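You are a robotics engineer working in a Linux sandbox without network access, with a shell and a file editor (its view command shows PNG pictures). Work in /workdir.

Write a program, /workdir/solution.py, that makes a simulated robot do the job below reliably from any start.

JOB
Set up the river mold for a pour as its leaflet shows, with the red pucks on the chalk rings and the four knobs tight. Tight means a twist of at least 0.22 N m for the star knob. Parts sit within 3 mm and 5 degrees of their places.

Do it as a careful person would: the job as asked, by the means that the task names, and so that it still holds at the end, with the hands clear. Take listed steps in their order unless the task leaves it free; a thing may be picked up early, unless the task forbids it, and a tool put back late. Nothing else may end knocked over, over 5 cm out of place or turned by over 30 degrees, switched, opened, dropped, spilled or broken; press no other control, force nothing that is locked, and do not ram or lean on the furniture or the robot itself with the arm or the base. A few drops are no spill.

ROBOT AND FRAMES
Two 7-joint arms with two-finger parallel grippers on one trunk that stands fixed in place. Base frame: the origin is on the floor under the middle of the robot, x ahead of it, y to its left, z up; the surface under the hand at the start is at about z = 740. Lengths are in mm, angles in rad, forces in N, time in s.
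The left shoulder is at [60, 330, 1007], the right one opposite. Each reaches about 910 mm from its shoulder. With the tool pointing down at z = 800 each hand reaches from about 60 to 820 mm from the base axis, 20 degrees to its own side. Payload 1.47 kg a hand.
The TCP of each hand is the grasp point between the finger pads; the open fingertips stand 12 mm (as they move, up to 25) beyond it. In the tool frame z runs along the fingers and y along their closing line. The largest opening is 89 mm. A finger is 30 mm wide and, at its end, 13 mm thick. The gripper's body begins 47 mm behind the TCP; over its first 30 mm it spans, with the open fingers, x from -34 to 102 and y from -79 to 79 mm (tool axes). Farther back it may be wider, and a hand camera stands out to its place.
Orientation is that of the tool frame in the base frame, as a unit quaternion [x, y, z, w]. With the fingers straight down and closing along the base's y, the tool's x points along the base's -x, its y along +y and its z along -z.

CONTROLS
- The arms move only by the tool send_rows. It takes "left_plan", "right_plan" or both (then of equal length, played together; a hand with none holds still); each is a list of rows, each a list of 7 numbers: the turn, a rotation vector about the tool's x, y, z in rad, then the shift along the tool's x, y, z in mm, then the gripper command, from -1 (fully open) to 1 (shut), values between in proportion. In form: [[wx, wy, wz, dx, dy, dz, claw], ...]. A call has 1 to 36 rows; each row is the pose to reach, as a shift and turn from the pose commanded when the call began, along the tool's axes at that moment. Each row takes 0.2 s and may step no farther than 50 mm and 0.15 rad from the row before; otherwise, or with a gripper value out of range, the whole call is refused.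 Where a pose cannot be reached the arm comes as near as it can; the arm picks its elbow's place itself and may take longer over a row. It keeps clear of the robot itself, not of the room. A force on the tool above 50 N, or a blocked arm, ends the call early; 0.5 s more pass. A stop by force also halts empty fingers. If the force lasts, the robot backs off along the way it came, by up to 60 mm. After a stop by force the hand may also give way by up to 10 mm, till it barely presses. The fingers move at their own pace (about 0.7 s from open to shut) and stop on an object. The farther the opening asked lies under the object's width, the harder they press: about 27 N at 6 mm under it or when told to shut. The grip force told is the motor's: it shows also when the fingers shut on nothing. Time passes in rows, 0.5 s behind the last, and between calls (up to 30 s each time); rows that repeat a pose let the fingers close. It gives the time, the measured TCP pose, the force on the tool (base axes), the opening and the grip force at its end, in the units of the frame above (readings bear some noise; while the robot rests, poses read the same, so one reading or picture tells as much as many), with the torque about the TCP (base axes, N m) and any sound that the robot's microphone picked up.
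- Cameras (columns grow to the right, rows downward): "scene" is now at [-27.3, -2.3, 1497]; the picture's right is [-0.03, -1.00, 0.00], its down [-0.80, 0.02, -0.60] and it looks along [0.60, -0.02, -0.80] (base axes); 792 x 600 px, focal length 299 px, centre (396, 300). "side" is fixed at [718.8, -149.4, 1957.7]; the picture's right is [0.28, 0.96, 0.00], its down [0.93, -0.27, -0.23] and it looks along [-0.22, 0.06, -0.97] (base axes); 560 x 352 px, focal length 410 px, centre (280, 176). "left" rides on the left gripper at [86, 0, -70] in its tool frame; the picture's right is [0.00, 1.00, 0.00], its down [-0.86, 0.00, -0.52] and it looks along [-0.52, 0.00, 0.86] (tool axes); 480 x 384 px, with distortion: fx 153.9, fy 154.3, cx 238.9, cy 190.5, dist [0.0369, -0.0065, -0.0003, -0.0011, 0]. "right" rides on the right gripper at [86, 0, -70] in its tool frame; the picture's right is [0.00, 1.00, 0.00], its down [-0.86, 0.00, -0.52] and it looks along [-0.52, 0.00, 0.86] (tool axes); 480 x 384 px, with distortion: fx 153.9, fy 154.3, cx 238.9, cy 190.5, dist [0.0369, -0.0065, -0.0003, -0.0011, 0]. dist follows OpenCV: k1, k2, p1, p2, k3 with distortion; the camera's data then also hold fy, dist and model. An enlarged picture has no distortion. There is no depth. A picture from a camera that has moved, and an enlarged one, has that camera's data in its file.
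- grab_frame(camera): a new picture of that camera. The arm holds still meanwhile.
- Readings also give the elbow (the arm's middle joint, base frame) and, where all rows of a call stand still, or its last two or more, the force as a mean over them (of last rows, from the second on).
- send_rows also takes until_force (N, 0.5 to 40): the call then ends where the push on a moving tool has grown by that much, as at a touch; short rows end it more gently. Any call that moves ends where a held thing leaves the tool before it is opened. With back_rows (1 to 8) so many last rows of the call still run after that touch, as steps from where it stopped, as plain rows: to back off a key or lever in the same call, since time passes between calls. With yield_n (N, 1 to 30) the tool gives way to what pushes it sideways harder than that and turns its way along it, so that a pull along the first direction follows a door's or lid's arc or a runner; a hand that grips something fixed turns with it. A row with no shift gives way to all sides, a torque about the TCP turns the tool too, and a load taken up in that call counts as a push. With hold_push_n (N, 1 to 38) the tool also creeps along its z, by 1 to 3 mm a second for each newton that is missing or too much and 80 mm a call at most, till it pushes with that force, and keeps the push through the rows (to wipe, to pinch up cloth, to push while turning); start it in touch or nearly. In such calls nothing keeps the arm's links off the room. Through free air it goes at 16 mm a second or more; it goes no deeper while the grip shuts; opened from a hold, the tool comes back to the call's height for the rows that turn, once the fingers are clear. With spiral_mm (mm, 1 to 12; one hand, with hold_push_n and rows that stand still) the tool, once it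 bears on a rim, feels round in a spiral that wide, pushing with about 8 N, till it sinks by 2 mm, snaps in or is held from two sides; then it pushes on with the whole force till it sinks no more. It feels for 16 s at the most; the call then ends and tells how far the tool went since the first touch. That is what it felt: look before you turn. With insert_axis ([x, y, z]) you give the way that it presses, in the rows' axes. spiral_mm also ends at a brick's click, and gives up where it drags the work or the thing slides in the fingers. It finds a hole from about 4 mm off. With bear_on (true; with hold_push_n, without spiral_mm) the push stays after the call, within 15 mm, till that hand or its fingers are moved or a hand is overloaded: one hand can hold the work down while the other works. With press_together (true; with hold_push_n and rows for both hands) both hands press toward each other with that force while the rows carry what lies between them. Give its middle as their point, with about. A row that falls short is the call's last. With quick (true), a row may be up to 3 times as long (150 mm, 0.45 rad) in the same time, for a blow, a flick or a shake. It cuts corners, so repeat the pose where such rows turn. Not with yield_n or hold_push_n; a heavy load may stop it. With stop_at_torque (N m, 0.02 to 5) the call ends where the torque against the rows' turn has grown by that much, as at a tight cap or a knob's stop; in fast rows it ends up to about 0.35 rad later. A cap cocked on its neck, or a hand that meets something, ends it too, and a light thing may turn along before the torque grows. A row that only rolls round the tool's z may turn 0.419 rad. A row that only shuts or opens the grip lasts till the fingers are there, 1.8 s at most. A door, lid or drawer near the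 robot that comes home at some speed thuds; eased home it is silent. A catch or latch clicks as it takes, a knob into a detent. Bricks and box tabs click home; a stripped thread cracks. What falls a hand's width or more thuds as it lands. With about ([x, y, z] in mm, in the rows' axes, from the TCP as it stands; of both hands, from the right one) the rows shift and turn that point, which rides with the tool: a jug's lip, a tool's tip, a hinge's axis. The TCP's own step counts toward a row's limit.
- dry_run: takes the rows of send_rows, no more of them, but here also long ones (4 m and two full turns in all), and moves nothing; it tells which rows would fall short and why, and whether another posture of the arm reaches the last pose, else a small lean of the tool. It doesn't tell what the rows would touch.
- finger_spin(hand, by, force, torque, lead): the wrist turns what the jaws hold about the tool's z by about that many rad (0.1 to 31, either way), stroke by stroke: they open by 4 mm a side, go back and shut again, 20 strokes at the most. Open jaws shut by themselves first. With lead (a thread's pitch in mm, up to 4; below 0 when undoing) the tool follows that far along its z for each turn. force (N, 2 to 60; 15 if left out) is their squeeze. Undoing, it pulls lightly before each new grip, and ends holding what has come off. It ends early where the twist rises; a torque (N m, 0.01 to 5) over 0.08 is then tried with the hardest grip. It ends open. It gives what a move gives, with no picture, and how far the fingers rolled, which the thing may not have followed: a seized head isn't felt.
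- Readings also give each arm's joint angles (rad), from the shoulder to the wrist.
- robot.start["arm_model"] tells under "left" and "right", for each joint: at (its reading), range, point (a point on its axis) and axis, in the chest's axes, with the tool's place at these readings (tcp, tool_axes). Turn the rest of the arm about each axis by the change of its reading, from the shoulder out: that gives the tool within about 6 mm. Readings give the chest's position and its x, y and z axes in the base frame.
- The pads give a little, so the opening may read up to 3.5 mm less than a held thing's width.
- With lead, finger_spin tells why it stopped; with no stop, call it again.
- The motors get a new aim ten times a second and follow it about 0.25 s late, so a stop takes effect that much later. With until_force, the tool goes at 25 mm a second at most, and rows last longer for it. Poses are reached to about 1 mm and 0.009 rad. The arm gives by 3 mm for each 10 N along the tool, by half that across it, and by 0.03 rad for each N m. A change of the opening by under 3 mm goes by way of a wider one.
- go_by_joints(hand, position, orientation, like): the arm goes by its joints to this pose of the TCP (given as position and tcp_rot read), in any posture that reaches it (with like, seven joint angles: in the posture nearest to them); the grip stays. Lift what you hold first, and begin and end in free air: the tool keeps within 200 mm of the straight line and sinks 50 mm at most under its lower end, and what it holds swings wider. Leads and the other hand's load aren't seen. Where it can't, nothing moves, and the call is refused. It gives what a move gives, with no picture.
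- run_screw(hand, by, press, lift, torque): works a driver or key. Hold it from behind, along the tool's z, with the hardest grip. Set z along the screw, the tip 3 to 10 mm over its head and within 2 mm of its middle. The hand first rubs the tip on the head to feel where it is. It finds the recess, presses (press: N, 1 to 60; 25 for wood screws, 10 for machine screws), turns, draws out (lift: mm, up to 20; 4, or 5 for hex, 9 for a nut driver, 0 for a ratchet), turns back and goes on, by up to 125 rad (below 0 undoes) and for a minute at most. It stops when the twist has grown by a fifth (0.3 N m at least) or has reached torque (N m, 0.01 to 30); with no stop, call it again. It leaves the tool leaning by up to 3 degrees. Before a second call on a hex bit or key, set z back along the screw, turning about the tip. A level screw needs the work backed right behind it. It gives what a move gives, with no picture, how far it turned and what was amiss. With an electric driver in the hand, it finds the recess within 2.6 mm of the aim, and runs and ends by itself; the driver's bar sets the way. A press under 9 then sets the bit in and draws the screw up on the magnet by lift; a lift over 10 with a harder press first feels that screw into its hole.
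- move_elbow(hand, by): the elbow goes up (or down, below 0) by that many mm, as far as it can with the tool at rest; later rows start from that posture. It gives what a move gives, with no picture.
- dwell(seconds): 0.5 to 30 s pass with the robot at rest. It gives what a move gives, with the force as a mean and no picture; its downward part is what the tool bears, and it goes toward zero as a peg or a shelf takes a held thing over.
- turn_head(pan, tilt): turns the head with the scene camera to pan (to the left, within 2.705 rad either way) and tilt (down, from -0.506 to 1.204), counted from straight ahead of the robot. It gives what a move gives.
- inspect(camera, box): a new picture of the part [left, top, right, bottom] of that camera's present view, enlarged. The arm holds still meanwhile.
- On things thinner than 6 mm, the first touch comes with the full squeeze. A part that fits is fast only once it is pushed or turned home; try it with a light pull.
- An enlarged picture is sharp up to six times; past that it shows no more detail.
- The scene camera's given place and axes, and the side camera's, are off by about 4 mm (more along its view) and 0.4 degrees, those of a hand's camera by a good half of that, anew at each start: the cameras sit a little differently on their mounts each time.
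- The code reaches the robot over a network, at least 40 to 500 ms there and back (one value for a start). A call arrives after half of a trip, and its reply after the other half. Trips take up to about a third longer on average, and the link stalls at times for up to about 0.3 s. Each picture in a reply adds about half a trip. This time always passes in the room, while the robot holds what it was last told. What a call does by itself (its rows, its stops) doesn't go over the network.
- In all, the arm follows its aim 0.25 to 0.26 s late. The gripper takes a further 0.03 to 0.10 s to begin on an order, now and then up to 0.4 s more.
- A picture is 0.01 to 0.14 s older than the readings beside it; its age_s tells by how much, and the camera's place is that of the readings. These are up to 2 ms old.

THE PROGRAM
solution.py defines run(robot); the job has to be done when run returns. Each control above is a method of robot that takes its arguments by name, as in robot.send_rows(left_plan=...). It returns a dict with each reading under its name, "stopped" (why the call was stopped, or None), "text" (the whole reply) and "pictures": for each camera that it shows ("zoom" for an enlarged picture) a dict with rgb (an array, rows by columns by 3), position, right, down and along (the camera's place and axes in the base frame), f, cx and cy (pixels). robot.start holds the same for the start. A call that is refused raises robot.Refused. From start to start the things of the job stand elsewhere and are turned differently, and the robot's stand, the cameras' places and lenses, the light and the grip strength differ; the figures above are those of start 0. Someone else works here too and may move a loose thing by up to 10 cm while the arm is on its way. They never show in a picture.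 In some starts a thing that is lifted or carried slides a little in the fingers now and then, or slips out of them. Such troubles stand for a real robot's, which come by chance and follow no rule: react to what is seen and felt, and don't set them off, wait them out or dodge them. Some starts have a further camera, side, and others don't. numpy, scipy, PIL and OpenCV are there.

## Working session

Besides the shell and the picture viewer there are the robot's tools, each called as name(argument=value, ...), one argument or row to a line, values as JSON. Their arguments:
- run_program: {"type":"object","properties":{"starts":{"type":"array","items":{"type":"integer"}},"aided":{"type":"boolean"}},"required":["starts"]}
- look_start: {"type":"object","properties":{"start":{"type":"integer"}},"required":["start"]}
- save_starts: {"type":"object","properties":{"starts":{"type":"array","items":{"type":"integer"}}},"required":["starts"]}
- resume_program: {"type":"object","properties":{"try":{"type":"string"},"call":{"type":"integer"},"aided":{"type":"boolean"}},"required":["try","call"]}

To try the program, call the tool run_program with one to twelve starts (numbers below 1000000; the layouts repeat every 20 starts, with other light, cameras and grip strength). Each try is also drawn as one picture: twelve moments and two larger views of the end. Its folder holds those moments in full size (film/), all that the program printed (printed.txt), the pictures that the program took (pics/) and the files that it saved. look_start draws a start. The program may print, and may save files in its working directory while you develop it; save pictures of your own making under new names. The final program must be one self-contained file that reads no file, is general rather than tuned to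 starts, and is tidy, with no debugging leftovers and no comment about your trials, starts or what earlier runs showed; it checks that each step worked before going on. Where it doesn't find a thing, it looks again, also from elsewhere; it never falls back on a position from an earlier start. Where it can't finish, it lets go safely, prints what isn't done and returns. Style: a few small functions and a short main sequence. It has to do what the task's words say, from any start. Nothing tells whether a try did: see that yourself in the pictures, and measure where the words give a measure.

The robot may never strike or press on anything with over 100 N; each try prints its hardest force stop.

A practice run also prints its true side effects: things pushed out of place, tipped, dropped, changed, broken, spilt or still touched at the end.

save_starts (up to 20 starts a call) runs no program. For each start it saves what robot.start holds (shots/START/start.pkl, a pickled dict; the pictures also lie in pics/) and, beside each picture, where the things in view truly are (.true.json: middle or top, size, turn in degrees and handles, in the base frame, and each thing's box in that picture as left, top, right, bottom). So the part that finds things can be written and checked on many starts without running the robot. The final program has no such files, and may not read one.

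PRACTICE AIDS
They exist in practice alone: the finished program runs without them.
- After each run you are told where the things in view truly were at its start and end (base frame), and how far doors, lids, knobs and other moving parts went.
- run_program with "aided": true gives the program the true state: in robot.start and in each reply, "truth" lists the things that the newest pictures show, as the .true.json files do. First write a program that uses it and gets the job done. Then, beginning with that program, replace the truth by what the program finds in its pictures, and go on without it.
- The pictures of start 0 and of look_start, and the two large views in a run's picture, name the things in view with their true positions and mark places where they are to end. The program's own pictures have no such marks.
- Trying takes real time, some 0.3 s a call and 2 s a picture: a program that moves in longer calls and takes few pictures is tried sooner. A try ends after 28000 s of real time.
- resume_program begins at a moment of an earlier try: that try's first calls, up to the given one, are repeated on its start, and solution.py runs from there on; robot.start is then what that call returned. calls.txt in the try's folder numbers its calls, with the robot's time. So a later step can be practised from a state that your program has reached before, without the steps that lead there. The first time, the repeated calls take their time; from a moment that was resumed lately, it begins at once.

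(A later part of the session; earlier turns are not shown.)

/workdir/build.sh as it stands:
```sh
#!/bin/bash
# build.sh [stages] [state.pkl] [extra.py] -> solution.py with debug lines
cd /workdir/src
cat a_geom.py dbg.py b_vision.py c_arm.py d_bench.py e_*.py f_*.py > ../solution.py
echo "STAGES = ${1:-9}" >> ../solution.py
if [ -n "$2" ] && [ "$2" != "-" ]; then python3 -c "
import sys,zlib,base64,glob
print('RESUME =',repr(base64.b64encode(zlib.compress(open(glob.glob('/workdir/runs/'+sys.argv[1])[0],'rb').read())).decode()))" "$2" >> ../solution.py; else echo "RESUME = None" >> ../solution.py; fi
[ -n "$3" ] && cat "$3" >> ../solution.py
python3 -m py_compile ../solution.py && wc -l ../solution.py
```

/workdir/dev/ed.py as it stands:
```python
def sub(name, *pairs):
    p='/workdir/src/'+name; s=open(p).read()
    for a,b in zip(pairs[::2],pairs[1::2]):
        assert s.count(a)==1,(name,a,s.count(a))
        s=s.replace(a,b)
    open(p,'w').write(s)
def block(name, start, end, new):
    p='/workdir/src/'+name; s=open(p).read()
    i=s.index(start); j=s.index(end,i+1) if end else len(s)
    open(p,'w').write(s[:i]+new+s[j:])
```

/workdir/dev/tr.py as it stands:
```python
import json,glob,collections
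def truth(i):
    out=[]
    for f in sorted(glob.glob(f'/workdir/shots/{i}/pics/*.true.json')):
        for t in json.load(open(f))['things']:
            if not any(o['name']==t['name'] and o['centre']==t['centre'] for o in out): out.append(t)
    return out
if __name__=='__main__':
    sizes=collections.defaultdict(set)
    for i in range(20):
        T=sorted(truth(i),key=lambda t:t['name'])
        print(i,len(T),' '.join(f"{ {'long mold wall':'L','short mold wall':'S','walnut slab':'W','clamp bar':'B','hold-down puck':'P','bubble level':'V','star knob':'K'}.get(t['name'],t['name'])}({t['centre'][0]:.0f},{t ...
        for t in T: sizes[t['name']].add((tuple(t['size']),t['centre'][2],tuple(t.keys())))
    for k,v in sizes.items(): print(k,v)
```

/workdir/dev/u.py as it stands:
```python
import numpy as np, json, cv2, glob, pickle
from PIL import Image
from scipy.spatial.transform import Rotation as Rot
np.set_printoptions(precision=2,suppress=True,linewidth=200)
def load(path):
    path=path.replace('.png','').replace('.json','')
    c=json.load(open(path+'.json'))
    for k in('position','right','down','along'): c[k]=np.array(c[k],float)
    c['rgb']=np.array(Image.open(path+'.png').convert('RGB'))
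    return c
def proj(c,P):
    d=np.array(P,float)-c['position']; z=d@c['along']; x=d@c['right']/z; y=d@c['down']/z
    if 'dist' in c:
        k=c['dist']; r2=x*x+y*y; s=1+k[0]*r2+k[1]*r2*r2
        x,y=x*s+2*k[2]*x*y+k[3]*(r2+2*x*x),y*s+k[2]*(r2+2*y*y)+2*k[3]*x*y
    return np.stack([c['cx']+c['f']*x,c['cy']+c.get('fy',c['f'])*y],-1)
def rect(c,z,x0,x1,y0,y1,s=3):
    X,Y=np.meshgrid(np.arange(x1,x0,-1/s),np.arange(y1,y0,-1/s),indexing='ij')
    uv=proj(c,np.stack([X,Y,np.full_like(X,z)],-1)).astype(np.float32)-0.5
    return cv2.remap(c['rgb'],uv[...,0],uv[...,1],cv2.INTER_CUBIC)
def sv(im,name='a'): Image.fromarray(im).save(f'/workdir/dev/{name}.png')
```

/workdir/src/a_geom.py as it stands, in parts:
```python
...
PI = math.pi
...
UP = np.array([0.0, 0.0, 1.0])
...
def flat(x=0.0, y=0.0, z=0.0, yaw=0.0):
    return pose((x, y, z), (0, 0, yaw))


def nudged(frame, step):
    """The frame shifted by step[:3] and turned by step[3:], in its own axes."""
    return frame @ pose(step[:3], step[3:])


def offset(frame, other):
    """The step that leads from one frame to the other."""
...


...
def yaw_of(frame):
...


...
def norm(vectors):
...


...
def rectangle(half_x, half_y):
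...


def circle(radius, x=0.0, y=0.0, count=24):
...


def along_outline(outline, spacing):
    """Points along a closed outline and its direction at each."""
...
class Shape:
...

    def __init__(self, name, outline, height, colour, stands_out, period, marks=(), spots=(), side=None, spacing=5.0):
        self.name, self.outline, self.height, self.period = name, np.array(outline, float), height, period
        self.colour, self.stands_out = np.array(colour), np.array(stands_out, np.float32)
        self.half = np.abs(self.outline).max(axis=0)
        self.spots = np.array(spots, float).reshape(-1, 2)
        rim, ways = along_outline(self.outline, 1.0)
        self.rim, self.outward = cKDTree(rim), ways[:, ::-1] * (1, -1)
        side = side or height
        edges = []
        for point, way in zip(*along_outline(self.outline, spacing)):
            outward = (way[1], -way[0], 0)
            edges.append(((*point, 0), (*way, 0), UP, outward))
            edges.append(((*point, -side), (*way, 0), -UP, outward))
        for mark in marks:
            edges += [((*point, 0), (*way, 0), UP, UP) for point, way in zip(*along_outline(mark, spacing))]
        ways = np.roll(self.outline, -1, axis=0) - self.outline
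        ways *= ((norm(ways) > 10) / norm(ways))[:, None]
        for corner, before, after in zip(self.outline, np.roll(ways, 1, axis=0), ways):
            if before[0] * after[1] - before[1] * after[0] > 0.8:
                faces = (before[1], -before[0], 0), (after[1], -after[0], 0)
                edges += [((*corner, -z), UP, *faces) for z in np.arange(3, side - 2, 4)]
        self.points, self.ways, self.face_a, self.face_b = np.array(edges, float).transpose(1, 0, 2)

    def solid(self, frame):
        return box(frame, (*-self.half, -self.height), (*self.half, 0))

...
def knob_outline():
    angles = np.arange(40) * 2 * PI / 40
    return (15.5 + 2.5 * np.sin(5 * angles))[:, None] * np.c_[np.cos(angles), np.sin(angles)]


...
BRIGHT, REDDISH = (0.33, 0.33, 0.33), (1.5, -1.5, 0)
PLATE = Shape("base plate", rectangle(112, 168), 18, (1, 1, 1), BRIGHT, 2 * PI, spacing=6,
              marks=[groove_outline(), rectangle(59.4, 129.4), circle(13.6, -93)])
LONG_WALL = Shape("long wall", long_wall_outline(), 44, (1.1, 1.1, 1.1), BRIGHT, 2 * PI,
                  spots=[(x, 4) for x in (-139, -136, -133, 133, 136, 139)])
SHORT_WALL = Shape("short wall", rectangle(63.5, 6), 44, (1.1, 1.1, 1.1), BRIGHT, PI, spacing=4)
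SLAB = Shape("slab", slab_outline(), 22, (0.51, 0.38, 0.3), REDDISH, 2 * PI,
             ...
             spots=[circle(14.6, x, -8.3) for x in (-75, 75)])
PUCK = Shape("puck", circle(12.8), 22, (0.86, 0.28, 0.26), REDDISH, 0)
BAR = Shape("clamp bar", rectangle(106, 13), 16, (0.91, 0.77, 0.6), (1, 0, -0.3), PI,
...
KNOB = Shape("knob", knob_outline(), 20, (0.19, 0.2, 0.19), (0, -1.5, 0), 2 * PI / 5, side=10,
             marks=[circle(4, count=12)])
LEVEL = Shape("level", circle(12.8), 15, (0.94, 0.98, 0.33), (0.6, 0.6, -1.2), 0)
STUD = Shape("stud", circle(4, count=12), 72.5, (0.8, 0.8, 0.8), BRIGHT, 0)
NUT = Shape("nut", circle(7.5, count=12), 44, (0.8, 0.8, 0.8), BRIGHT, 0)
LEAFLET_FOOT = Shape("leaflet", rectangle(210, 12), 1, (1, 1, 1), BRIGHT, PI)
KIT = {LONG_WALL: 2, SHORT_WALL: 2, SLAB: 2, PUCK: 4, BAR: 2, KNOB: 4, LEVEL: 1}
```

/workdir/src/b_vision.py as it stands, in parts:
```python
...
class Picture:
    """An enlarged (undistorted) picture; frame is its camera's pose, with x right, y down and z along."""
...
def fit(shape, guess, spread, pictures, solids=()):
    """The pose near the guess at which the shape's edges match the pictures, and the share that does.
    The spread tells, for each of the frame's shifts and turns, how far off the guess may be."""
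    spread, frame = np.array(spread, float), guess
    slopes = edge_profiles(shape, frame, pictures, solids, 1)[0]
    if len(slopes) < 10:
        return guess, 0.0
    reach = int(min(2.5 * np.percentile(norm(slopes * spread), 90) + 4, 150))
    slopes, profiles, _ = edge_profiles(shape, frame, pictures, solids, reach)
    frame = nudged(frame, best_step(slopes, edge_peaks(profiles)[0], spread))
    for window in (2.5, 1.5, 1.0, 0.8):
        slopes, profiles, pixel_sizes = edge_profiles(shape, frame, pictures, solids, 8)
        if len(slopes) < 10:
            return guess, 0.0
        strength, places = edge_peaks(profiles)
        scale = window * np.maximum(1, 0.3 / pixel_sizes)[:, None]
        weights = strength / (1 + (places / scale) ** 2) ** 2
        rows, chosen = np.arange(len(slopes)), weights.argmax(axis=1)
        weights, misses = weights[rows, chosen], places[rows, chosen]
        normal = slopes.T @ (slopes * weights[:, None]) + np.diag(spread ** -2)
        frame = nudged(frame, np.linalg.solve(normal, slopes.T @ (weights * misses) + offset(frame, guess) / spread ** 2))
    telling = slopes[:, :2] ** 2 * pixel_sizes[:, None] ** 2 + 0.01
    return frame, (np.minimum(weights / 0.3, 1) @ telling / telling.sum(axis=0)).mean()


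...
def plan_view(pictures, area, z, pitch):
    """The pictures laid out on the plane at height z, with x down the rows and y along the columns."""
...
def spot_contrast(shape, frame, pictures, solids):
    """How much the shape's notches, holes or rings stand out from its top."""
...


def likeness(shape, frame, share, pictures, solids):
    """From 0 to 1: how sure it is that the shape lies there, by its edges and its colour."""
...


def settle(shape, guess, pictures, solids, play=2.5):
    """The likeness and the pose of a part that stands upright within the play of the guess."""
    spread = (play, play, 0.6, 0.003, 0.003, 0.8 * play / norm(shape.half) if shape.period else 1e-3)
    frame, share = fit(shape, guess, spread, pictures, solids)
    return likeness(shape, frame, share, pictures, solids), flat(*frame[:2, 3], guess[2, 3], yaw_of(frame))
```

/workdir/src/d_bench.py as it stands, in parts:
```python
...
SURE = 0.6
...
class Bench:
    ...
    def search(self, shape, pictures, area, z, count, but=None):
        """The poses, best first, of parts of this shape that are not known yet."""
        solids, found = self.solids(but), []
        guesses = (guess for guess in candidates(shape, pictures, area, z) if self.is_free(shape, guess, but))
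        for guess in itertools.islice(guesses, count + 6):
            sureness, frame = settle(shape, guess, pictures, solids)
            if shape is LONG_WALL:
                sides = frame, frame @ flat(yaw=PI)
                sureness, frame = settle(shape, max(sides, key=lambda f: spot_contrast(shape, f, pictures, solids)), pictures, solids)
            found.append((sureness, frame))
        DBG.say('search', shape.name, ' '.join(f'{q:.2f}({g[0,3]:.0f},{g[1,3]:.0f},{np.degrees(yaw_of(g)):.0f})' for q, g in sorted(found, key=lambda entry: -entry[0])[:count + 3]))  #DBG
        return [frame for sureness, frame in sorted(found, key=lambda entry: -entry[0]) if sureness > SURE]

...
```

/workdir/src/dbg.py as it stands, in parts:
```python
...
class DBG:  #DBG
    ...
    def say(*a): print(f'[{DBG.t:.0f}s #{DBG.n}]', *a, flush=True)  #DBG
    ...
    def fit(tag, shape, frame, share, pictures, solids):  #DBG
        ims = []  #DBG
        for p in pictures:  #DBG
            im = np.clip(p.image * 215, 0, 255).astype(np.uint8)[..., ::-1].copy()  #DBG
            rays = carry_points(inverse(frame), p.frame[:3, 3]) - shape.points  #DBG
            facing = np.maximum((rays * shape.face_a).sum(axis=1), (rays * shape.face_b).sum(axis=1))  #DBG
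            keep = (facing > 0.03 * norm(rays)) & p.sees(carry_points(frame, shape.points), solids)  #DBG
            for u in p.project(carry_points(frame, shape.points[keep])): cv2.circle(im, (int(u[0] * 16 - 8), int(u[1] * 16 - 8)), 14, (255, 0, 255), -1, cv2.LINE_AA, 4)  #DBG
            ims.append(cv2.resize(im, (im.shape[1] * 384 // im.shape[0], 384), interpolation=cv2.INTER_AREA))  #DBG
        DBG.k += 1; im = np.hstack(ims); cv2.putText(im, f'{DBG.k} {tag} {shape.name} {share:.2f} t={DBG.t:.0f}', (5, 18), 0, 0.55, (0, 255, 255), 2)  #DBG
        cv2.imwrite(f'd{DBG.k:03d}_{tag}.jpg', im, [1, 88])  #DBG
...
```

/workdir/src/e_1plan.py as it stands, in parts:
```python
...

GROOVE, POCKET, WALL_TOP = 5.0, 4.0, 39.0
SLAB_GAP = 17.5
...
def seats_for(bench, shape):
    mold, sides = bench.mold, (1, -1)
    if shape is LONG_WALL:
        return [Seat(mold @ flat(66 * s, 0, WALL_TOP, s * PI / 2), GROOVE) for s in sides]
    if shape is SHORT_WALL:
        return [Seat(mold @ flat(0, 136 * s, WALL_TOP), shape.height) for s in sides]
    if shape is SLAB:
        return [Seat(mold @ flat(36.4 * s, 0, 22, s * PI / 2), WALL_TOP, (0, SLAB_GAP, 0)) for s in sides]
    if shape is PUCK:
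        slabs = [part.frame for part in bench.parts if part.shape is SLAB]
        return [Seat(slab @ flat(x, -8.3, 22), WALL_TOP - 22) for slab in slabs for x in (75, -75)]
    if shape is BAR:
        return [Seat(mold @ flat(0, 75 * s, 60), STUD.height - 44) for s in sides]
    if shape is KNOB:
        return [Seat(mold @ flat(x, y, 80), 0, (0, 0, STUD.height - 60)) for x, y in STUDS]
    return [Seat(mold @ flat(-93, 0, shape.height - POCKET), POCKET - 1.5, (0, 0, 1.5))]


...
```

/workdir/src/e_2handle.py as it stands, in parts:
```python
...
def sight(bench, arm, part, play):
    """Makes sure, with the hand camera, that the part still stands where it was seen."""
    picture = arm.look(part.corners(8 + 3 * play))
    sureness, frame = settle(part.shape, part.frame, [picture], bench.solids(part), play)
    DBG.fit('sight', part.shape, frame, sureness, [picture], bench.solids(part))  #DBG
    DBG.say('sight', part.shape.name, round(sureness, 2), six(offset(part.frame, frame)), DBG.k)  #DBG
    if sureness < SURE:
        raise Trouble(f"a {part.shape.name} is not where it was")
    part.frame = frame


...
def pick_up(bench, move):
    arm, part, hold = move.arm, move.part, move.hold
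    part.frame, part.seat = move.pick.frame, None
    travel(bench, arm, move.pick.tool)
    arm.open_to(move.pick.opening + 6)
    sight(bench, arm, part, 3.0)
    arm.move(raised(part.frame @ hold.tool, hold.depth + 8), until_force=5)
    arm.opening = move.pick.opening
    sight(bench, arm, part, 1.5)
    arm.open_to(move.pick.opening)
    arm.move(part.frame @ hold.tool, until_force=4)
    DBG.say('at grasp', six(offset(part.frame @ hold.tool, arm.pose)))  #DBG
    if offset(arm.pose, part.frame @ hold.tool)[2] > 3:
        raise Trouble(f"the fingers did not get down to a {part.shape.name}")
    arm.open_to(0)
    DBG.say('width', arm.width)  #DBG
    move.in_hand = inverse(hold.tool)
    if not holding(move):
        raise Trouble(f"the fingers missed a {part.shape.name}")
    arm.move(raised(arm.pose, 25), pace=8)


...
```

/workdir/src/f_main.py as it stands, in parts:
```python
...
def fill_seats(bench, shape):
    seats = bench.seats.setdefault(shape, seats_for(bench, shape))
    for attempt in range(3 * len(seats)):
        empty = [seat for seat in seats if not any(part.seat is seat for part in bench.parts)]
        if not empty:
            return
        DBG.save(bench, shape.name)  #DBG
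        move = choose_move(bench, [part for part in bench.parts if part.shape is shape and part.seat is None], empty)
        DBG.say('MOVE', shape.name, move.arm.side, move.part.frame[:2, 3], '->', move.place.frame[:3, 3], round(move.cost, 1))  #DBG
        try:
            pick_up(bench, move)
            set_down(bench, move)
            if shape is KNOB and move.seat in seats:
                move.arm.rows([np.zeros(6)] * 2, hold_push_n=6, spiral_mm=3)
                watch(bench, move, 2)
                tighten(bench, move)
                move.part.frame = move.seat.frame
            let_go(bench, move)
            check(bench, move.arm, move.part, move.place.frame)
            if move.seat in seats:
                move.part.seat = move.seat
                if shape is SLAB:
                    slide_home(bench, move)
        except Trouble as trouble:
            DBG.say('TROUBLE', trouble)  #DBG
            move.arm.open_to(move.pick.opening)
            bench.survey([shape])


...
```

View /workdir/dev/a.png

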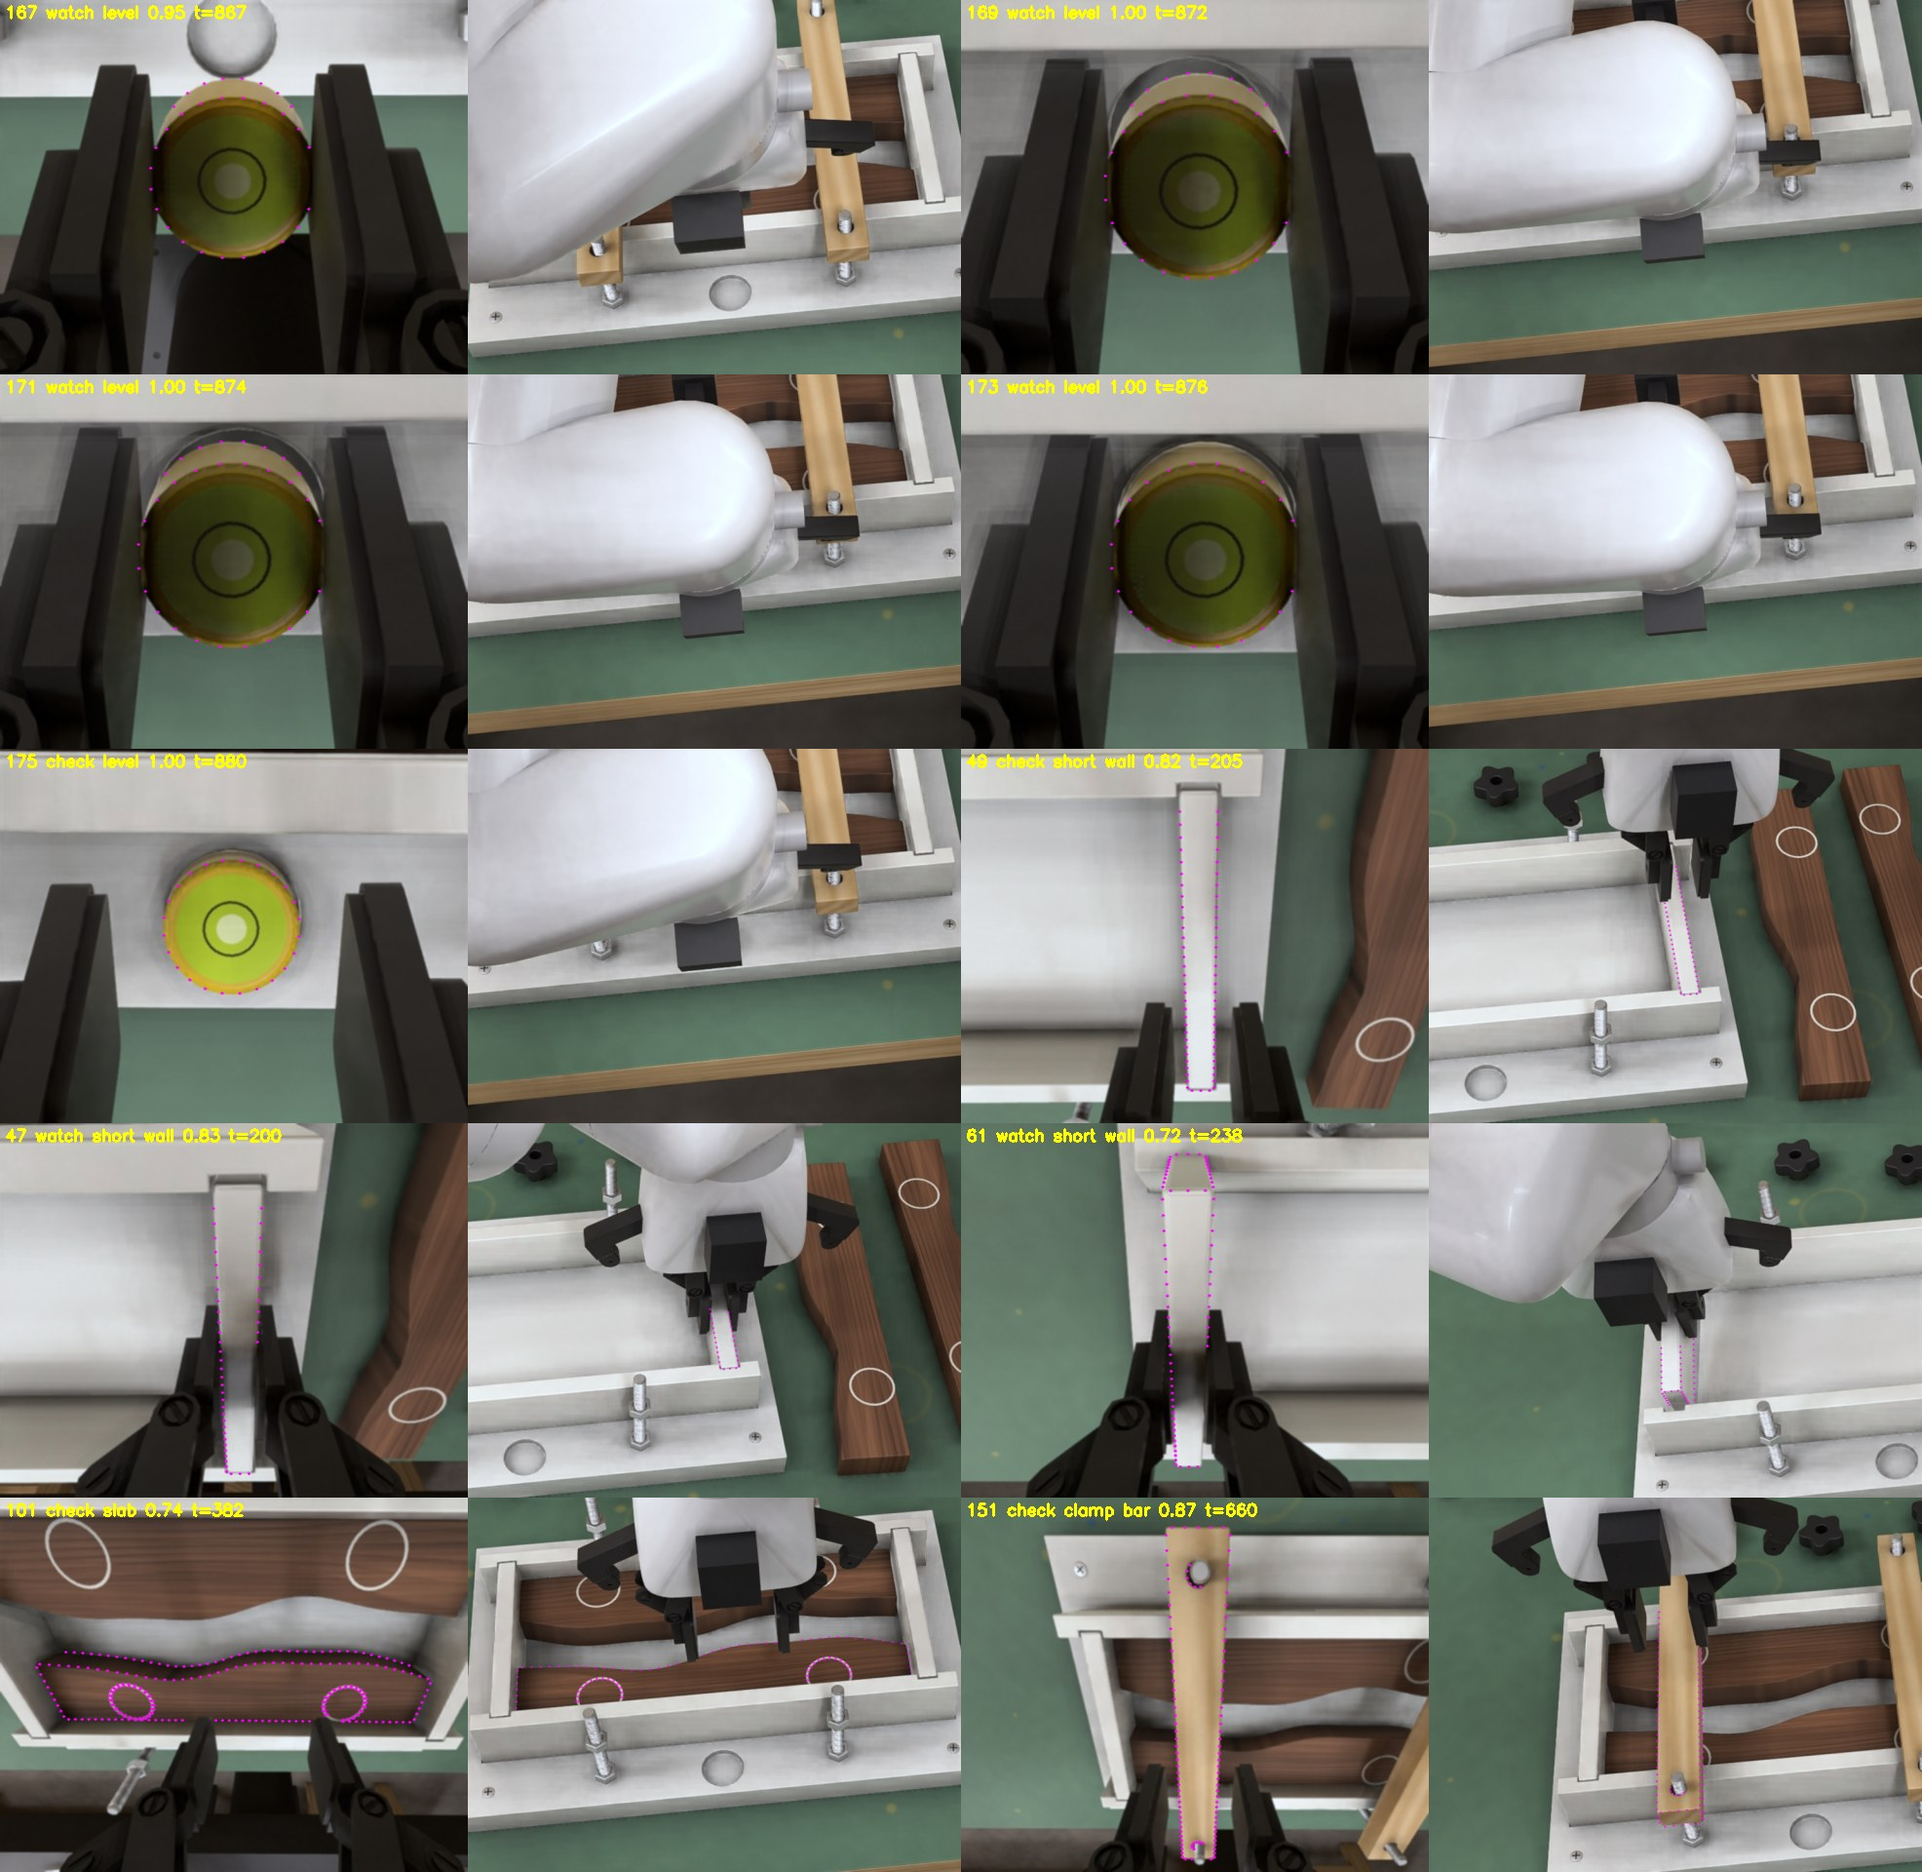

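```bash
cd /workdir; cat > dev/t.py <<'EOF'
import sys; sys.path.insert(0,'/workdir/dev')
from tv import *
from u import rect
fs=sorted(glob.glob('/workdir/runs/011_start1/pics/*_zoom.png'))
mount=nudged(np.eye(4),np.array([.81,1.44,1.89+1,-.00176,.00022,.00224]))
ims=[]
def view(k,x,y,z):
    p=Picture(load(f'/workdir/runs/011_start1/pics/{k:03d}_zoom'),mount); print(k,p.frame[:3,3])
    v=plan_view([p],((x-25,x+25),(y-25,y+25)),z,0.1); im=np.clip(v*230,0,255).astype(np.uint8)
    if z==760: im=np.clip(v*500,0,255).astype(np.uint8)
    for a in range(0,500,50): im[a,::4]=255; im[::4,a]=255
    ims.append(im); return v
v=view(677,702,81,760); view(699,593,452,755); view(697,593,452,755)
for f in fs:
    d=json.load(open(f[:-3]+'json')) if 0 else load(f)
    if norm(d['position'][:2]-(410,519))<100: 
        view(int(f[-12:-9]),410,519,762)
        if len(ims)>4: break
g=v.mean(2); c=np.argwhere(g[150:350,150:350]<0.12).mean(0)+150; print(c)
a=np.radians(np.arange(0,360,4)); r=np.arange(0,230)
prof=cv2.remap(g,(c[1]+np.outer(np.sin(a),r)).astype('f4'),(c[0]+np.outer(np.cos(a),r)).astype('f4'),1)
e=np.abs(np.gradient(prof,axis=1)); print((e[:,100:200].argmax(1)+100)/10); print((e[:,20:80].argmax(1)+20).mean()/10)
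ims.append(ims[0]*0)
sv(np.vstack([np.hstack(ims[:3]),np.hstack(ims[3:6])]))
EOF
python3 dev/t.py
```

```text
677 [772.81 117.37 956.77]
699 [611.71 488.54 885.31]
697 [612.11 487.84 989.71]
138 [486.03 507.72 957.28]
140 [485.46 506.03 884.48]
[240.04 247.51]
[12.3 12.1 11.9 12.1 12.3 13.  13.6 14.5 15.3 16.  16.5 17.3 17.1 16.6 15.9 15.  14.2 13.4 12.7 12.3 12.2 12.3 16.5 17.  17.2 17.2 17.2 17.2 17.3 17.5 17.2 16.7 16.1 15.3 14.5 13.7 13.  12.6 12.4
 12.5 12.9 13.5 14.3 15.1 15.9 16.5 17.1 17.4 17.3 17.  16.3 15.5 14.7 14.  13.3 12.8 12.6 12.7 12.9 13.6 14.2 15.2 15.9 16.7 17.4 17.6 17.5 17.3 16.7 16.  15.4 13.3 12.7 12.4 12.2 12.3 12.5 13.1
 13.9 14.7 15.6 16.3 16.9 17.9 16.8 16.2 15.5 14.6 13.6 13. ]
4.912222222222222
```

View /workdir/dev/a.png

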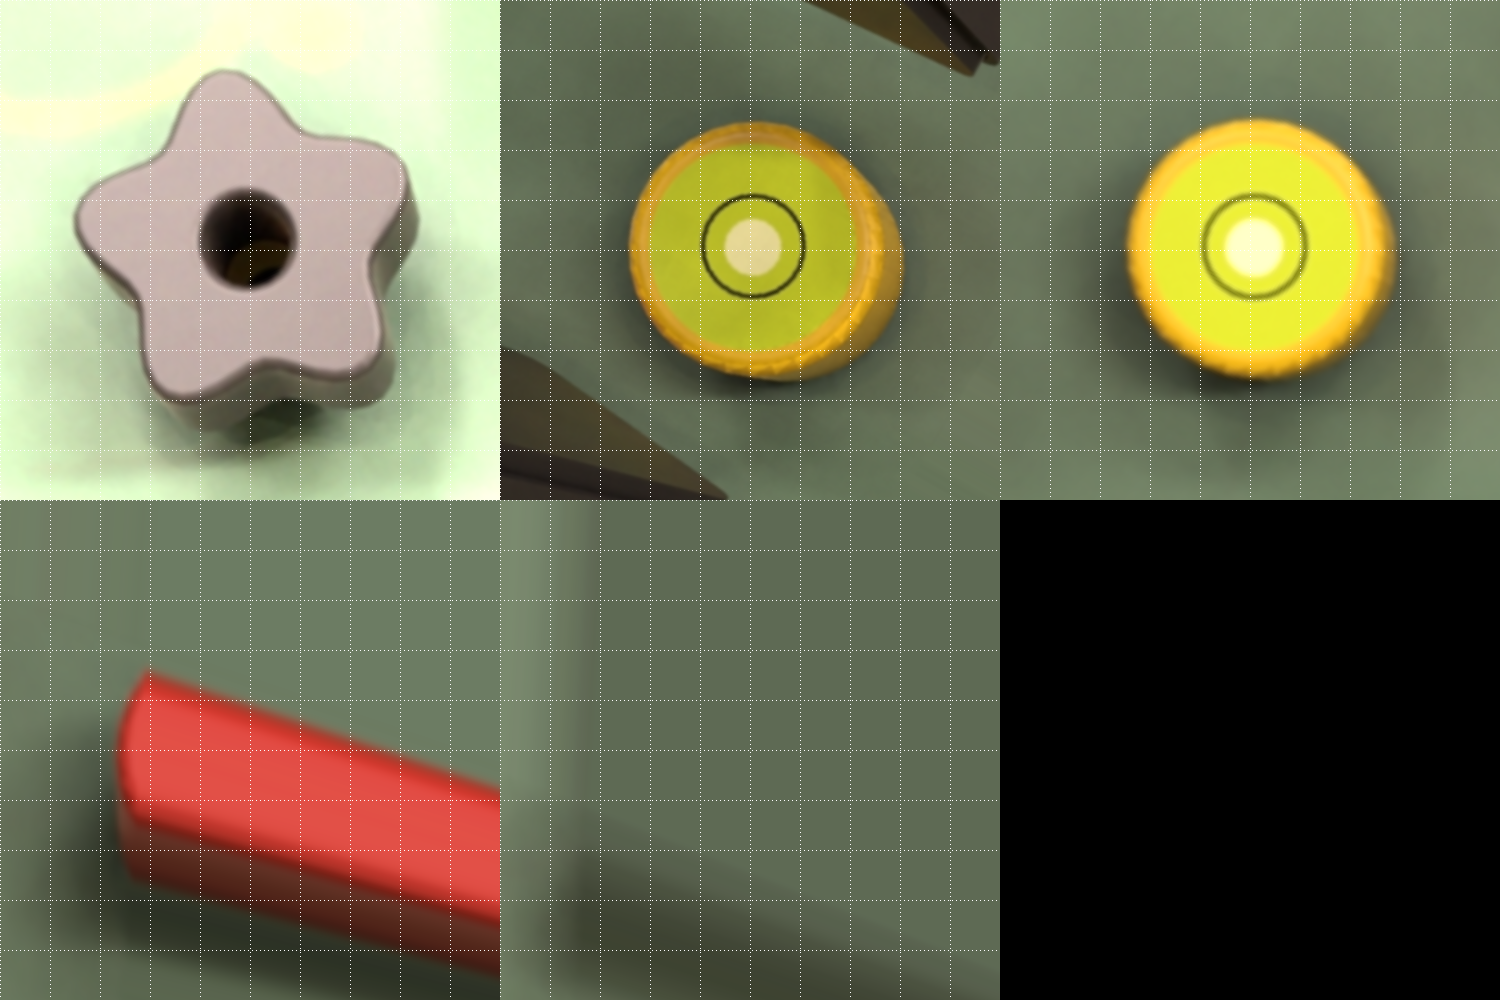

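```bash
cd /workdir && python3 - <<'EOF'
import sys; sys.path.insert(0,'/workdir/dev')
from ed import *
block('a_geom.py','    def __init__(self, name, outline','        for mark in marks:','''    def __init__(self, name, outline, height, colour, stands_out, period, marks=(), spots=(), side=None, rounding=0.0):
        self.name, self.outline, self.height, self.period = name, np.array(outline, float), height, period
        self.colour, self.stands_out, self.rounding = np.array(colour), np.array(stands_out, np.float32), rounding
        self.half = np.abs(self.outline).max(axis=0)
        self.spots = np.array(spots, float).reshape(-1, 2)
        rim, ways = along_outline(self.outline, 1.0)
        self.rim, self.outward = cKDTree(rim), ways[:, ::-1] * (1, -1)
        side, spacing, edges = side or height, np.interp(self.half.max(), (20, 160), (2, 6)), []
        for point, way in zip(*along_outline(self.outline, spacing)):
            outward = np.array([way[1], -way[0], 0])
            for z, face in ((0, UP), (-side, -UP)):
                edges.append(((*point, z) - 0.3 * rounding * (outward + face), (*way, 0), face, outward))
''')
sub('a_geom.py',"    def solid(self, frame):",'''    def shown_from(self, rays):
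        """Which edge points show along these rays; a rounded edge shows only against what lies behind it."""
        a, b = (rays * self.face_a).sum(axis=1), (rays * self.face_b).sum(axis=1)
        soft = (self.rounding > 0) & (self.face_a != self.face_b).any(axis=1)
        return (np.maximum(a, b) > 0.03 * norm(rays)) & ~(soft & (np.minimum(a, b) > 0.1 * norm(rays)))

    def solid(self, frame):''',
"(15.5 + 2.5 * np.sin","(14.9 + 2.5 * np.sin",
"rectangle(112, 168), 18, (1, 1, 1), BRIGHT, 2 * PI, spacing=6,","rectangle(112, 168), 19, (1, 1, 1), BRIGHT, 2 * PI, side=18,",
"BRIGHT, PI, spacing=4)","BRIGHT, PI)",
"circle(12.8), 22, (0.86, 0.28, 0.26), REDDISH, 0)","circle(13.1), 22, (0.86, 0.28, 0.26), REDDISH, 0, rounding=1.5)",
"marks=[circle(4, count=12)])","marks=[circle(5, count=16)])",
"circle(12.8), 15, (0.94, 0.98, 0.33), (0.6, 0.6, -1.2), 0)","circle(13.1), 15, (0.94, 0.98, 0.33), (0.6, 0.6, -1.2), 0, rounding=1.5,\n              marks=[circle(4.9), circle(5.5)])")
sub('b_vision.py','''        facing = np.maximum((rays * shape.face_a).sum(axis=1), (rays * shape.face_b).sum(axis=1))
        keep = (facing > 0.03 * norm(rays)) & picture''','''        keep = shape.shown_from(rays) & picture''',
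"(np.minimum(weights / 0.3, 1) @ telling / telling.sum(axis=0)).mean()","(np.minimum(weights / 0.3, 1) @ telling / telling.sum(axis=0)).prod() ** 0.5",
'''    """The likeness and the pose of a part that stands upright within the play of the guess."""
    spread = (play, play, 0.6,''','''    """The pose of a part that stands upright within the play of the guess, and the share of its edges that fit."""
    spread = (play, play, 1.0,''',
"    return likeness(shape, frame, share, pictures, solids), flat(*frame[:2, 3], guess[2, 3], yaw_of(frame))","    return flat(*frame[:2, 3], guess[2, 3], yaw_of(frame)), share")
sub('dbg.py',"keep = (facing > 0.03 * norm(rays)) &","keep = shape.shown_from(rays) &")
block('d_bench.py',"            sureness, frame = settle(shape, guess","        DBG.say('search'",'''            frame, share = settle(shape, guess, pictures, solids)
            if shape is LONG_WALL:
                side = max((frame, frame @ flat(yaw=PI)), key=lambda way: spot_contrast(shape, way, pictures, solids))
                frame, share = settle(shape, side, pictures, solids)
            found.append((likeness(shape, frame, share, pictures, solids), frame))
''')
sub('e_1plan.py',"5.0, 4.0, 39.0","6.0, 5.5, 38.0","POCKET - 1.5, (0, 0, 1.5))","POCKET - 3, (0, 0, 3))")
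sub('e_2handle.py',"    sureness, frame = settle(part","    frame, sureness = settle(part","if sureness < SURE:","if sureness < 0.45:",
"    if offset(arm.pose, part.frame @ hold.tool)[2] > 3:","    if arm.stopped and offset(arm.pose, part.frame @ hold.tool)[2] > 3:")
EOF
grep 'SAVED' runs/011_start1/printed.txt | tr '\n' ' '
```

```text
[51s #31] SAVED long wall 34 [108s #64] SAVED long wall 66 [126s #79] SAVED long wall 81 [164s #112] SAVED short wall 114 [205s #150] SAVED short wall 152 [250s #200] SAVED slab 202 [320s #255] SAVED slab 257 [382s #307] SAVED puck 309 [403s #321] SAVED puck 323 [419s #332] SAVED puck 334 [434s #343] SAVED puck 345 [450s #354] SAVED puck 356 [466s #365] SAVED puck 367 [481s #376] SAVED puck 378 [497s #387] SAVED puck 389 [512s #398] SAVED puck 400 [528s #409] SAVED puck 411 [544s #420] SAVED puck 422 [559s #431] SAVED puck 433 [575s #442] SAVED clamp bar 444 [590s #453] SAVED clamp bar 455 [625s #485] SAVED clamp bar 487 [660s #520] SAVED knob 522 [679s #533] SAVED knob 535 [693s #543] SAVED knob 545 [708s #553] SAVED knob 555 [723s #563] SAVED knob 565 [739s #573] SAVED knob 575 [754s #583] SAVED knob 585 [769s #593] SAVED knob 595 [783s #603] SAVED knob 605 [797s #613] SAVED knob 615 [814s #623] SAVED knob 625 [830s #633] SAVED knob 635 [844s #643] SAVED level 645 [880s #676] SAVED end 678 
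```

```bash
cd /workdir && python3 - <<'EOF'
import sys; sys.path.insert(0,'/workdir/dev')
from ed import *
sub('f_main.py',"range(3 * len(seats))","range(len(seats) + 3)")
EOF
./build.sh 9 '011*/state_309.pkl'
```

```text
1141 ../solution.py
```

resume_program(
  try="011_start1",
  call=309,
)

```text
start 1: the program ran to its end; ended at 1469 s after 410 calls; force stops 0; side effects: none; picture: runs/012_start1/film.png
truly, at the start (base frame, mm): long mold wall middle [540.0, 229.0, 762.0], turned 7.0 degrees; short mold wall middle [483.0, 425.0, 762.0], turned -3.0 degrees; walnut slab middle [524.0, -208.0, 751.0], turned -2.0 degrees; clamp bar middle [494.0, -382.0, 748.0], turned 85.0 degrees; long mold wall middle [561.0, 313.0, 762.0], turned 10.0 degrees; short mold wall middle [736.0, 441.0, 762.0], turned -156.0 degrees; walnut slab middle [539.0, -293.0, 751.0], turned -180.0 degrees; clamp bar middle [621.0, -506.0, 748.0], turned -48.0 degrees; hold-down puck middle [396.0, 450.0, 751.0], turned -164.0 degrees; hold-down puck middle [555.0, 506.0, 751.0], turned 45.0 degrees; hold-down puck middle [605.0, 399.0, 751.0], turned 73.0 degrees; hold-down puck middle [410.0, 519.0, 751.0], turned 51.0 degrees; bubble level middle [593.0, 452.0, 747.0], turned -160.0 degrees; star knob middle [706.0, 169.0, 750.0], turned 2.0 degrees; star knob middle [702.0, 81.0, 750.0], turned 45.0 degrees; star knob middle [699.0, -91.0, 750.0], turned -153.0 degrees
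truly, at the end (base frame, mm): long mold wall middle [581.0, 20.0, 775.0], turned 90.0 degrees; short mold wall middle [515.0, -116.0, 775.0], turned -90.0 degrees; walnut slab middle [552.0, 20.0, 770.0], turned 90.0 degrees; clamp bar middle [514.0, -56.0, 811.0], turned 90.0 degrees; long mold wall middle [449.0, 20.0, 775.0], turned -90.0 degrees; short mold wall middle [516.0, 156.0, 775.0], turned 90.0 degrees; walnut slab middle [479.0, 19.0, 770.0], turned -90.0 degrees; clamp bar middle [515.0, 95.0, 811.0], turned 90.0 degrees; hold-down puck middle [472.0, 96.0, 792.0], turned 145.0 degrees; hold-down puck middle [559.0, -53.0, 792.0], turned -12.0 degrees; hold-down puck middle [471.0, -54.0, 792.0], turned 3.0 degrees; hold-down puck middle [560.0, 96.0, 792.0], turned 0.0 degrees; bubble level middle [422.0, 20.0, 761.0], turned 153.0 degrees; star knob middle [605.0, -55.0, 829.0], turned -85.0 degrees; star knob middle [425.0, -55.0, 829.0], turned -18.0 degrees; star knob middle [425.0, 95.0, 829.0], turned -171.0 degrees
92 850.5 ] 3.1
[1241s #337] sight knob 0.71 [ 0.5 -0.2  0.   0.   0.  -5.5] 115
[1246s #339] sight knob 0.68 [-0.3 -1.1  0.   0.   0.  -6.4] 116
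[1248s #342] at grasp [-2.   1.5  0.2 -0.3  4.   3.6]
[1250s #343] width 35.0
[1256s #347] watch 0.69 moved [  1.7   0.8  -1.6  -0.1 -13.9  -1. ] off [  1.6   0.9  30.9  -2.  -11.6   0. ] 118
[1258s #351] watch 0.67 moved [ 0.3  0.   0.3 -0.1 -2.6 -2.8] off [ 0.4 -1.2 10.3 -0.7 -6.1 -3.1] 120
[1260s #355] watch 0.69 moved [-0.1 -0.  -0.  -0.   2.2  2.7] off [-0.2  0.9  1.8 -1.6  2.4 -0.4] 122
[1262s #359] watch 0.67 moved [-0.3  0.  -0.4 -0.1  4.1 -1.6] off [ 0.7 -0.3 -2.4  0.4  8.7 -1.4] 124
[1268s #363]    > left the left tool went since the first touch: [-0.4, 0.1, -0.1] | stopped in row 2 (left hand): it sank and bears again, or is held from two sides; the commanded pose is now the measured one [-0.4, 0.7, 0.5] [-0.01, 0.02, 0.02]
[1268s #363] watch 0.66 moved [-0.2 -0.1  0.  -0.  -1.9 22.9] off [ -0.4  -0.4  -5.4   0.1 -10.8  19.6] 126
[1331s #367]    > left fingers rolled: 19.373 | strokes: 7 [0.1, -0.1, -0.3] [0.02, 0.03, -0.02]
[1331s #367] spin [604.   95.2 855.1] None
[1393s #368]    > left fingers rolled: 15.708 | strokes: 6 [-0.3, -0.2, 0.5] [0.01, 0.0, -0.01]
[1393s #368] spin [604.5  95.9 853.1] None
[1426s #369]    > left fingers rolled: 3.211 | strokes: 4 | stopped: the twist at the wrist rose to the torque asked for [0.4, 0.5, 0.0] [-0.02, 0.01, 0.0]
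[1426s #369] spin [604.5  95.8 853.6] the twist at the wrist rose to the torque asked for
[1430s #372] check 0.28 off [  -0.    -0.6  -12.4   -0.1  -13.9 -146.5] at [604.11  94.35 838.1 ] 128
[1430s #372] SAVED level 374
[1430s #372] MOVE level left [590.53 451.39] -> [421.17  19.86 770.5 ] 9.2
[1434s #377] sight level 0.81 [ 3.  -1.5  0.   0.   0.  -0. ] 129
[1439s #379] sight level 0.91 [-0.6  0.6  0.   0.   0.   0. ] 130
[1442s #382] at grasp [ 2.2  0.7 -1.3  0.2  4.4 -1.5]
[1443s #383] width 25.7
[1449s #387] watch 0.87 moved [ -0.8  -0.7  -0.9  -0.1 -13.  -15.4] off [ -1.7  -0.4 106.9   0.  -12.9 -16. ] 132
[1455s #391] watch 0.91 moved [ -0.2   0.   -0.3  -0.1 -21.7 -12.3] off [  1.5   1.1   9.    0.5 -21.1 -15.4] 134
[1456s #395] watch 0.95 moved [-0.1  0.  -0.1 -0.2  0.9 -1.1] off [ 0.2  0.6  4.9  2.1 -2.   2.5] 136
[1458s #399] watch 0.98 moved [ -0.2   0.   -0.4  -0.    7.5 -13.3] off [ 0.3 -0.3 -0.8 -4.7 10.5 -7.8] 138
[1463s #405] check 0.97 off [  0.2  -0.4  -0.9  -5.  -27.9  -3.2] at [421.39  19.48 769.62] 140
[1463s #405] SAVED end 407
```

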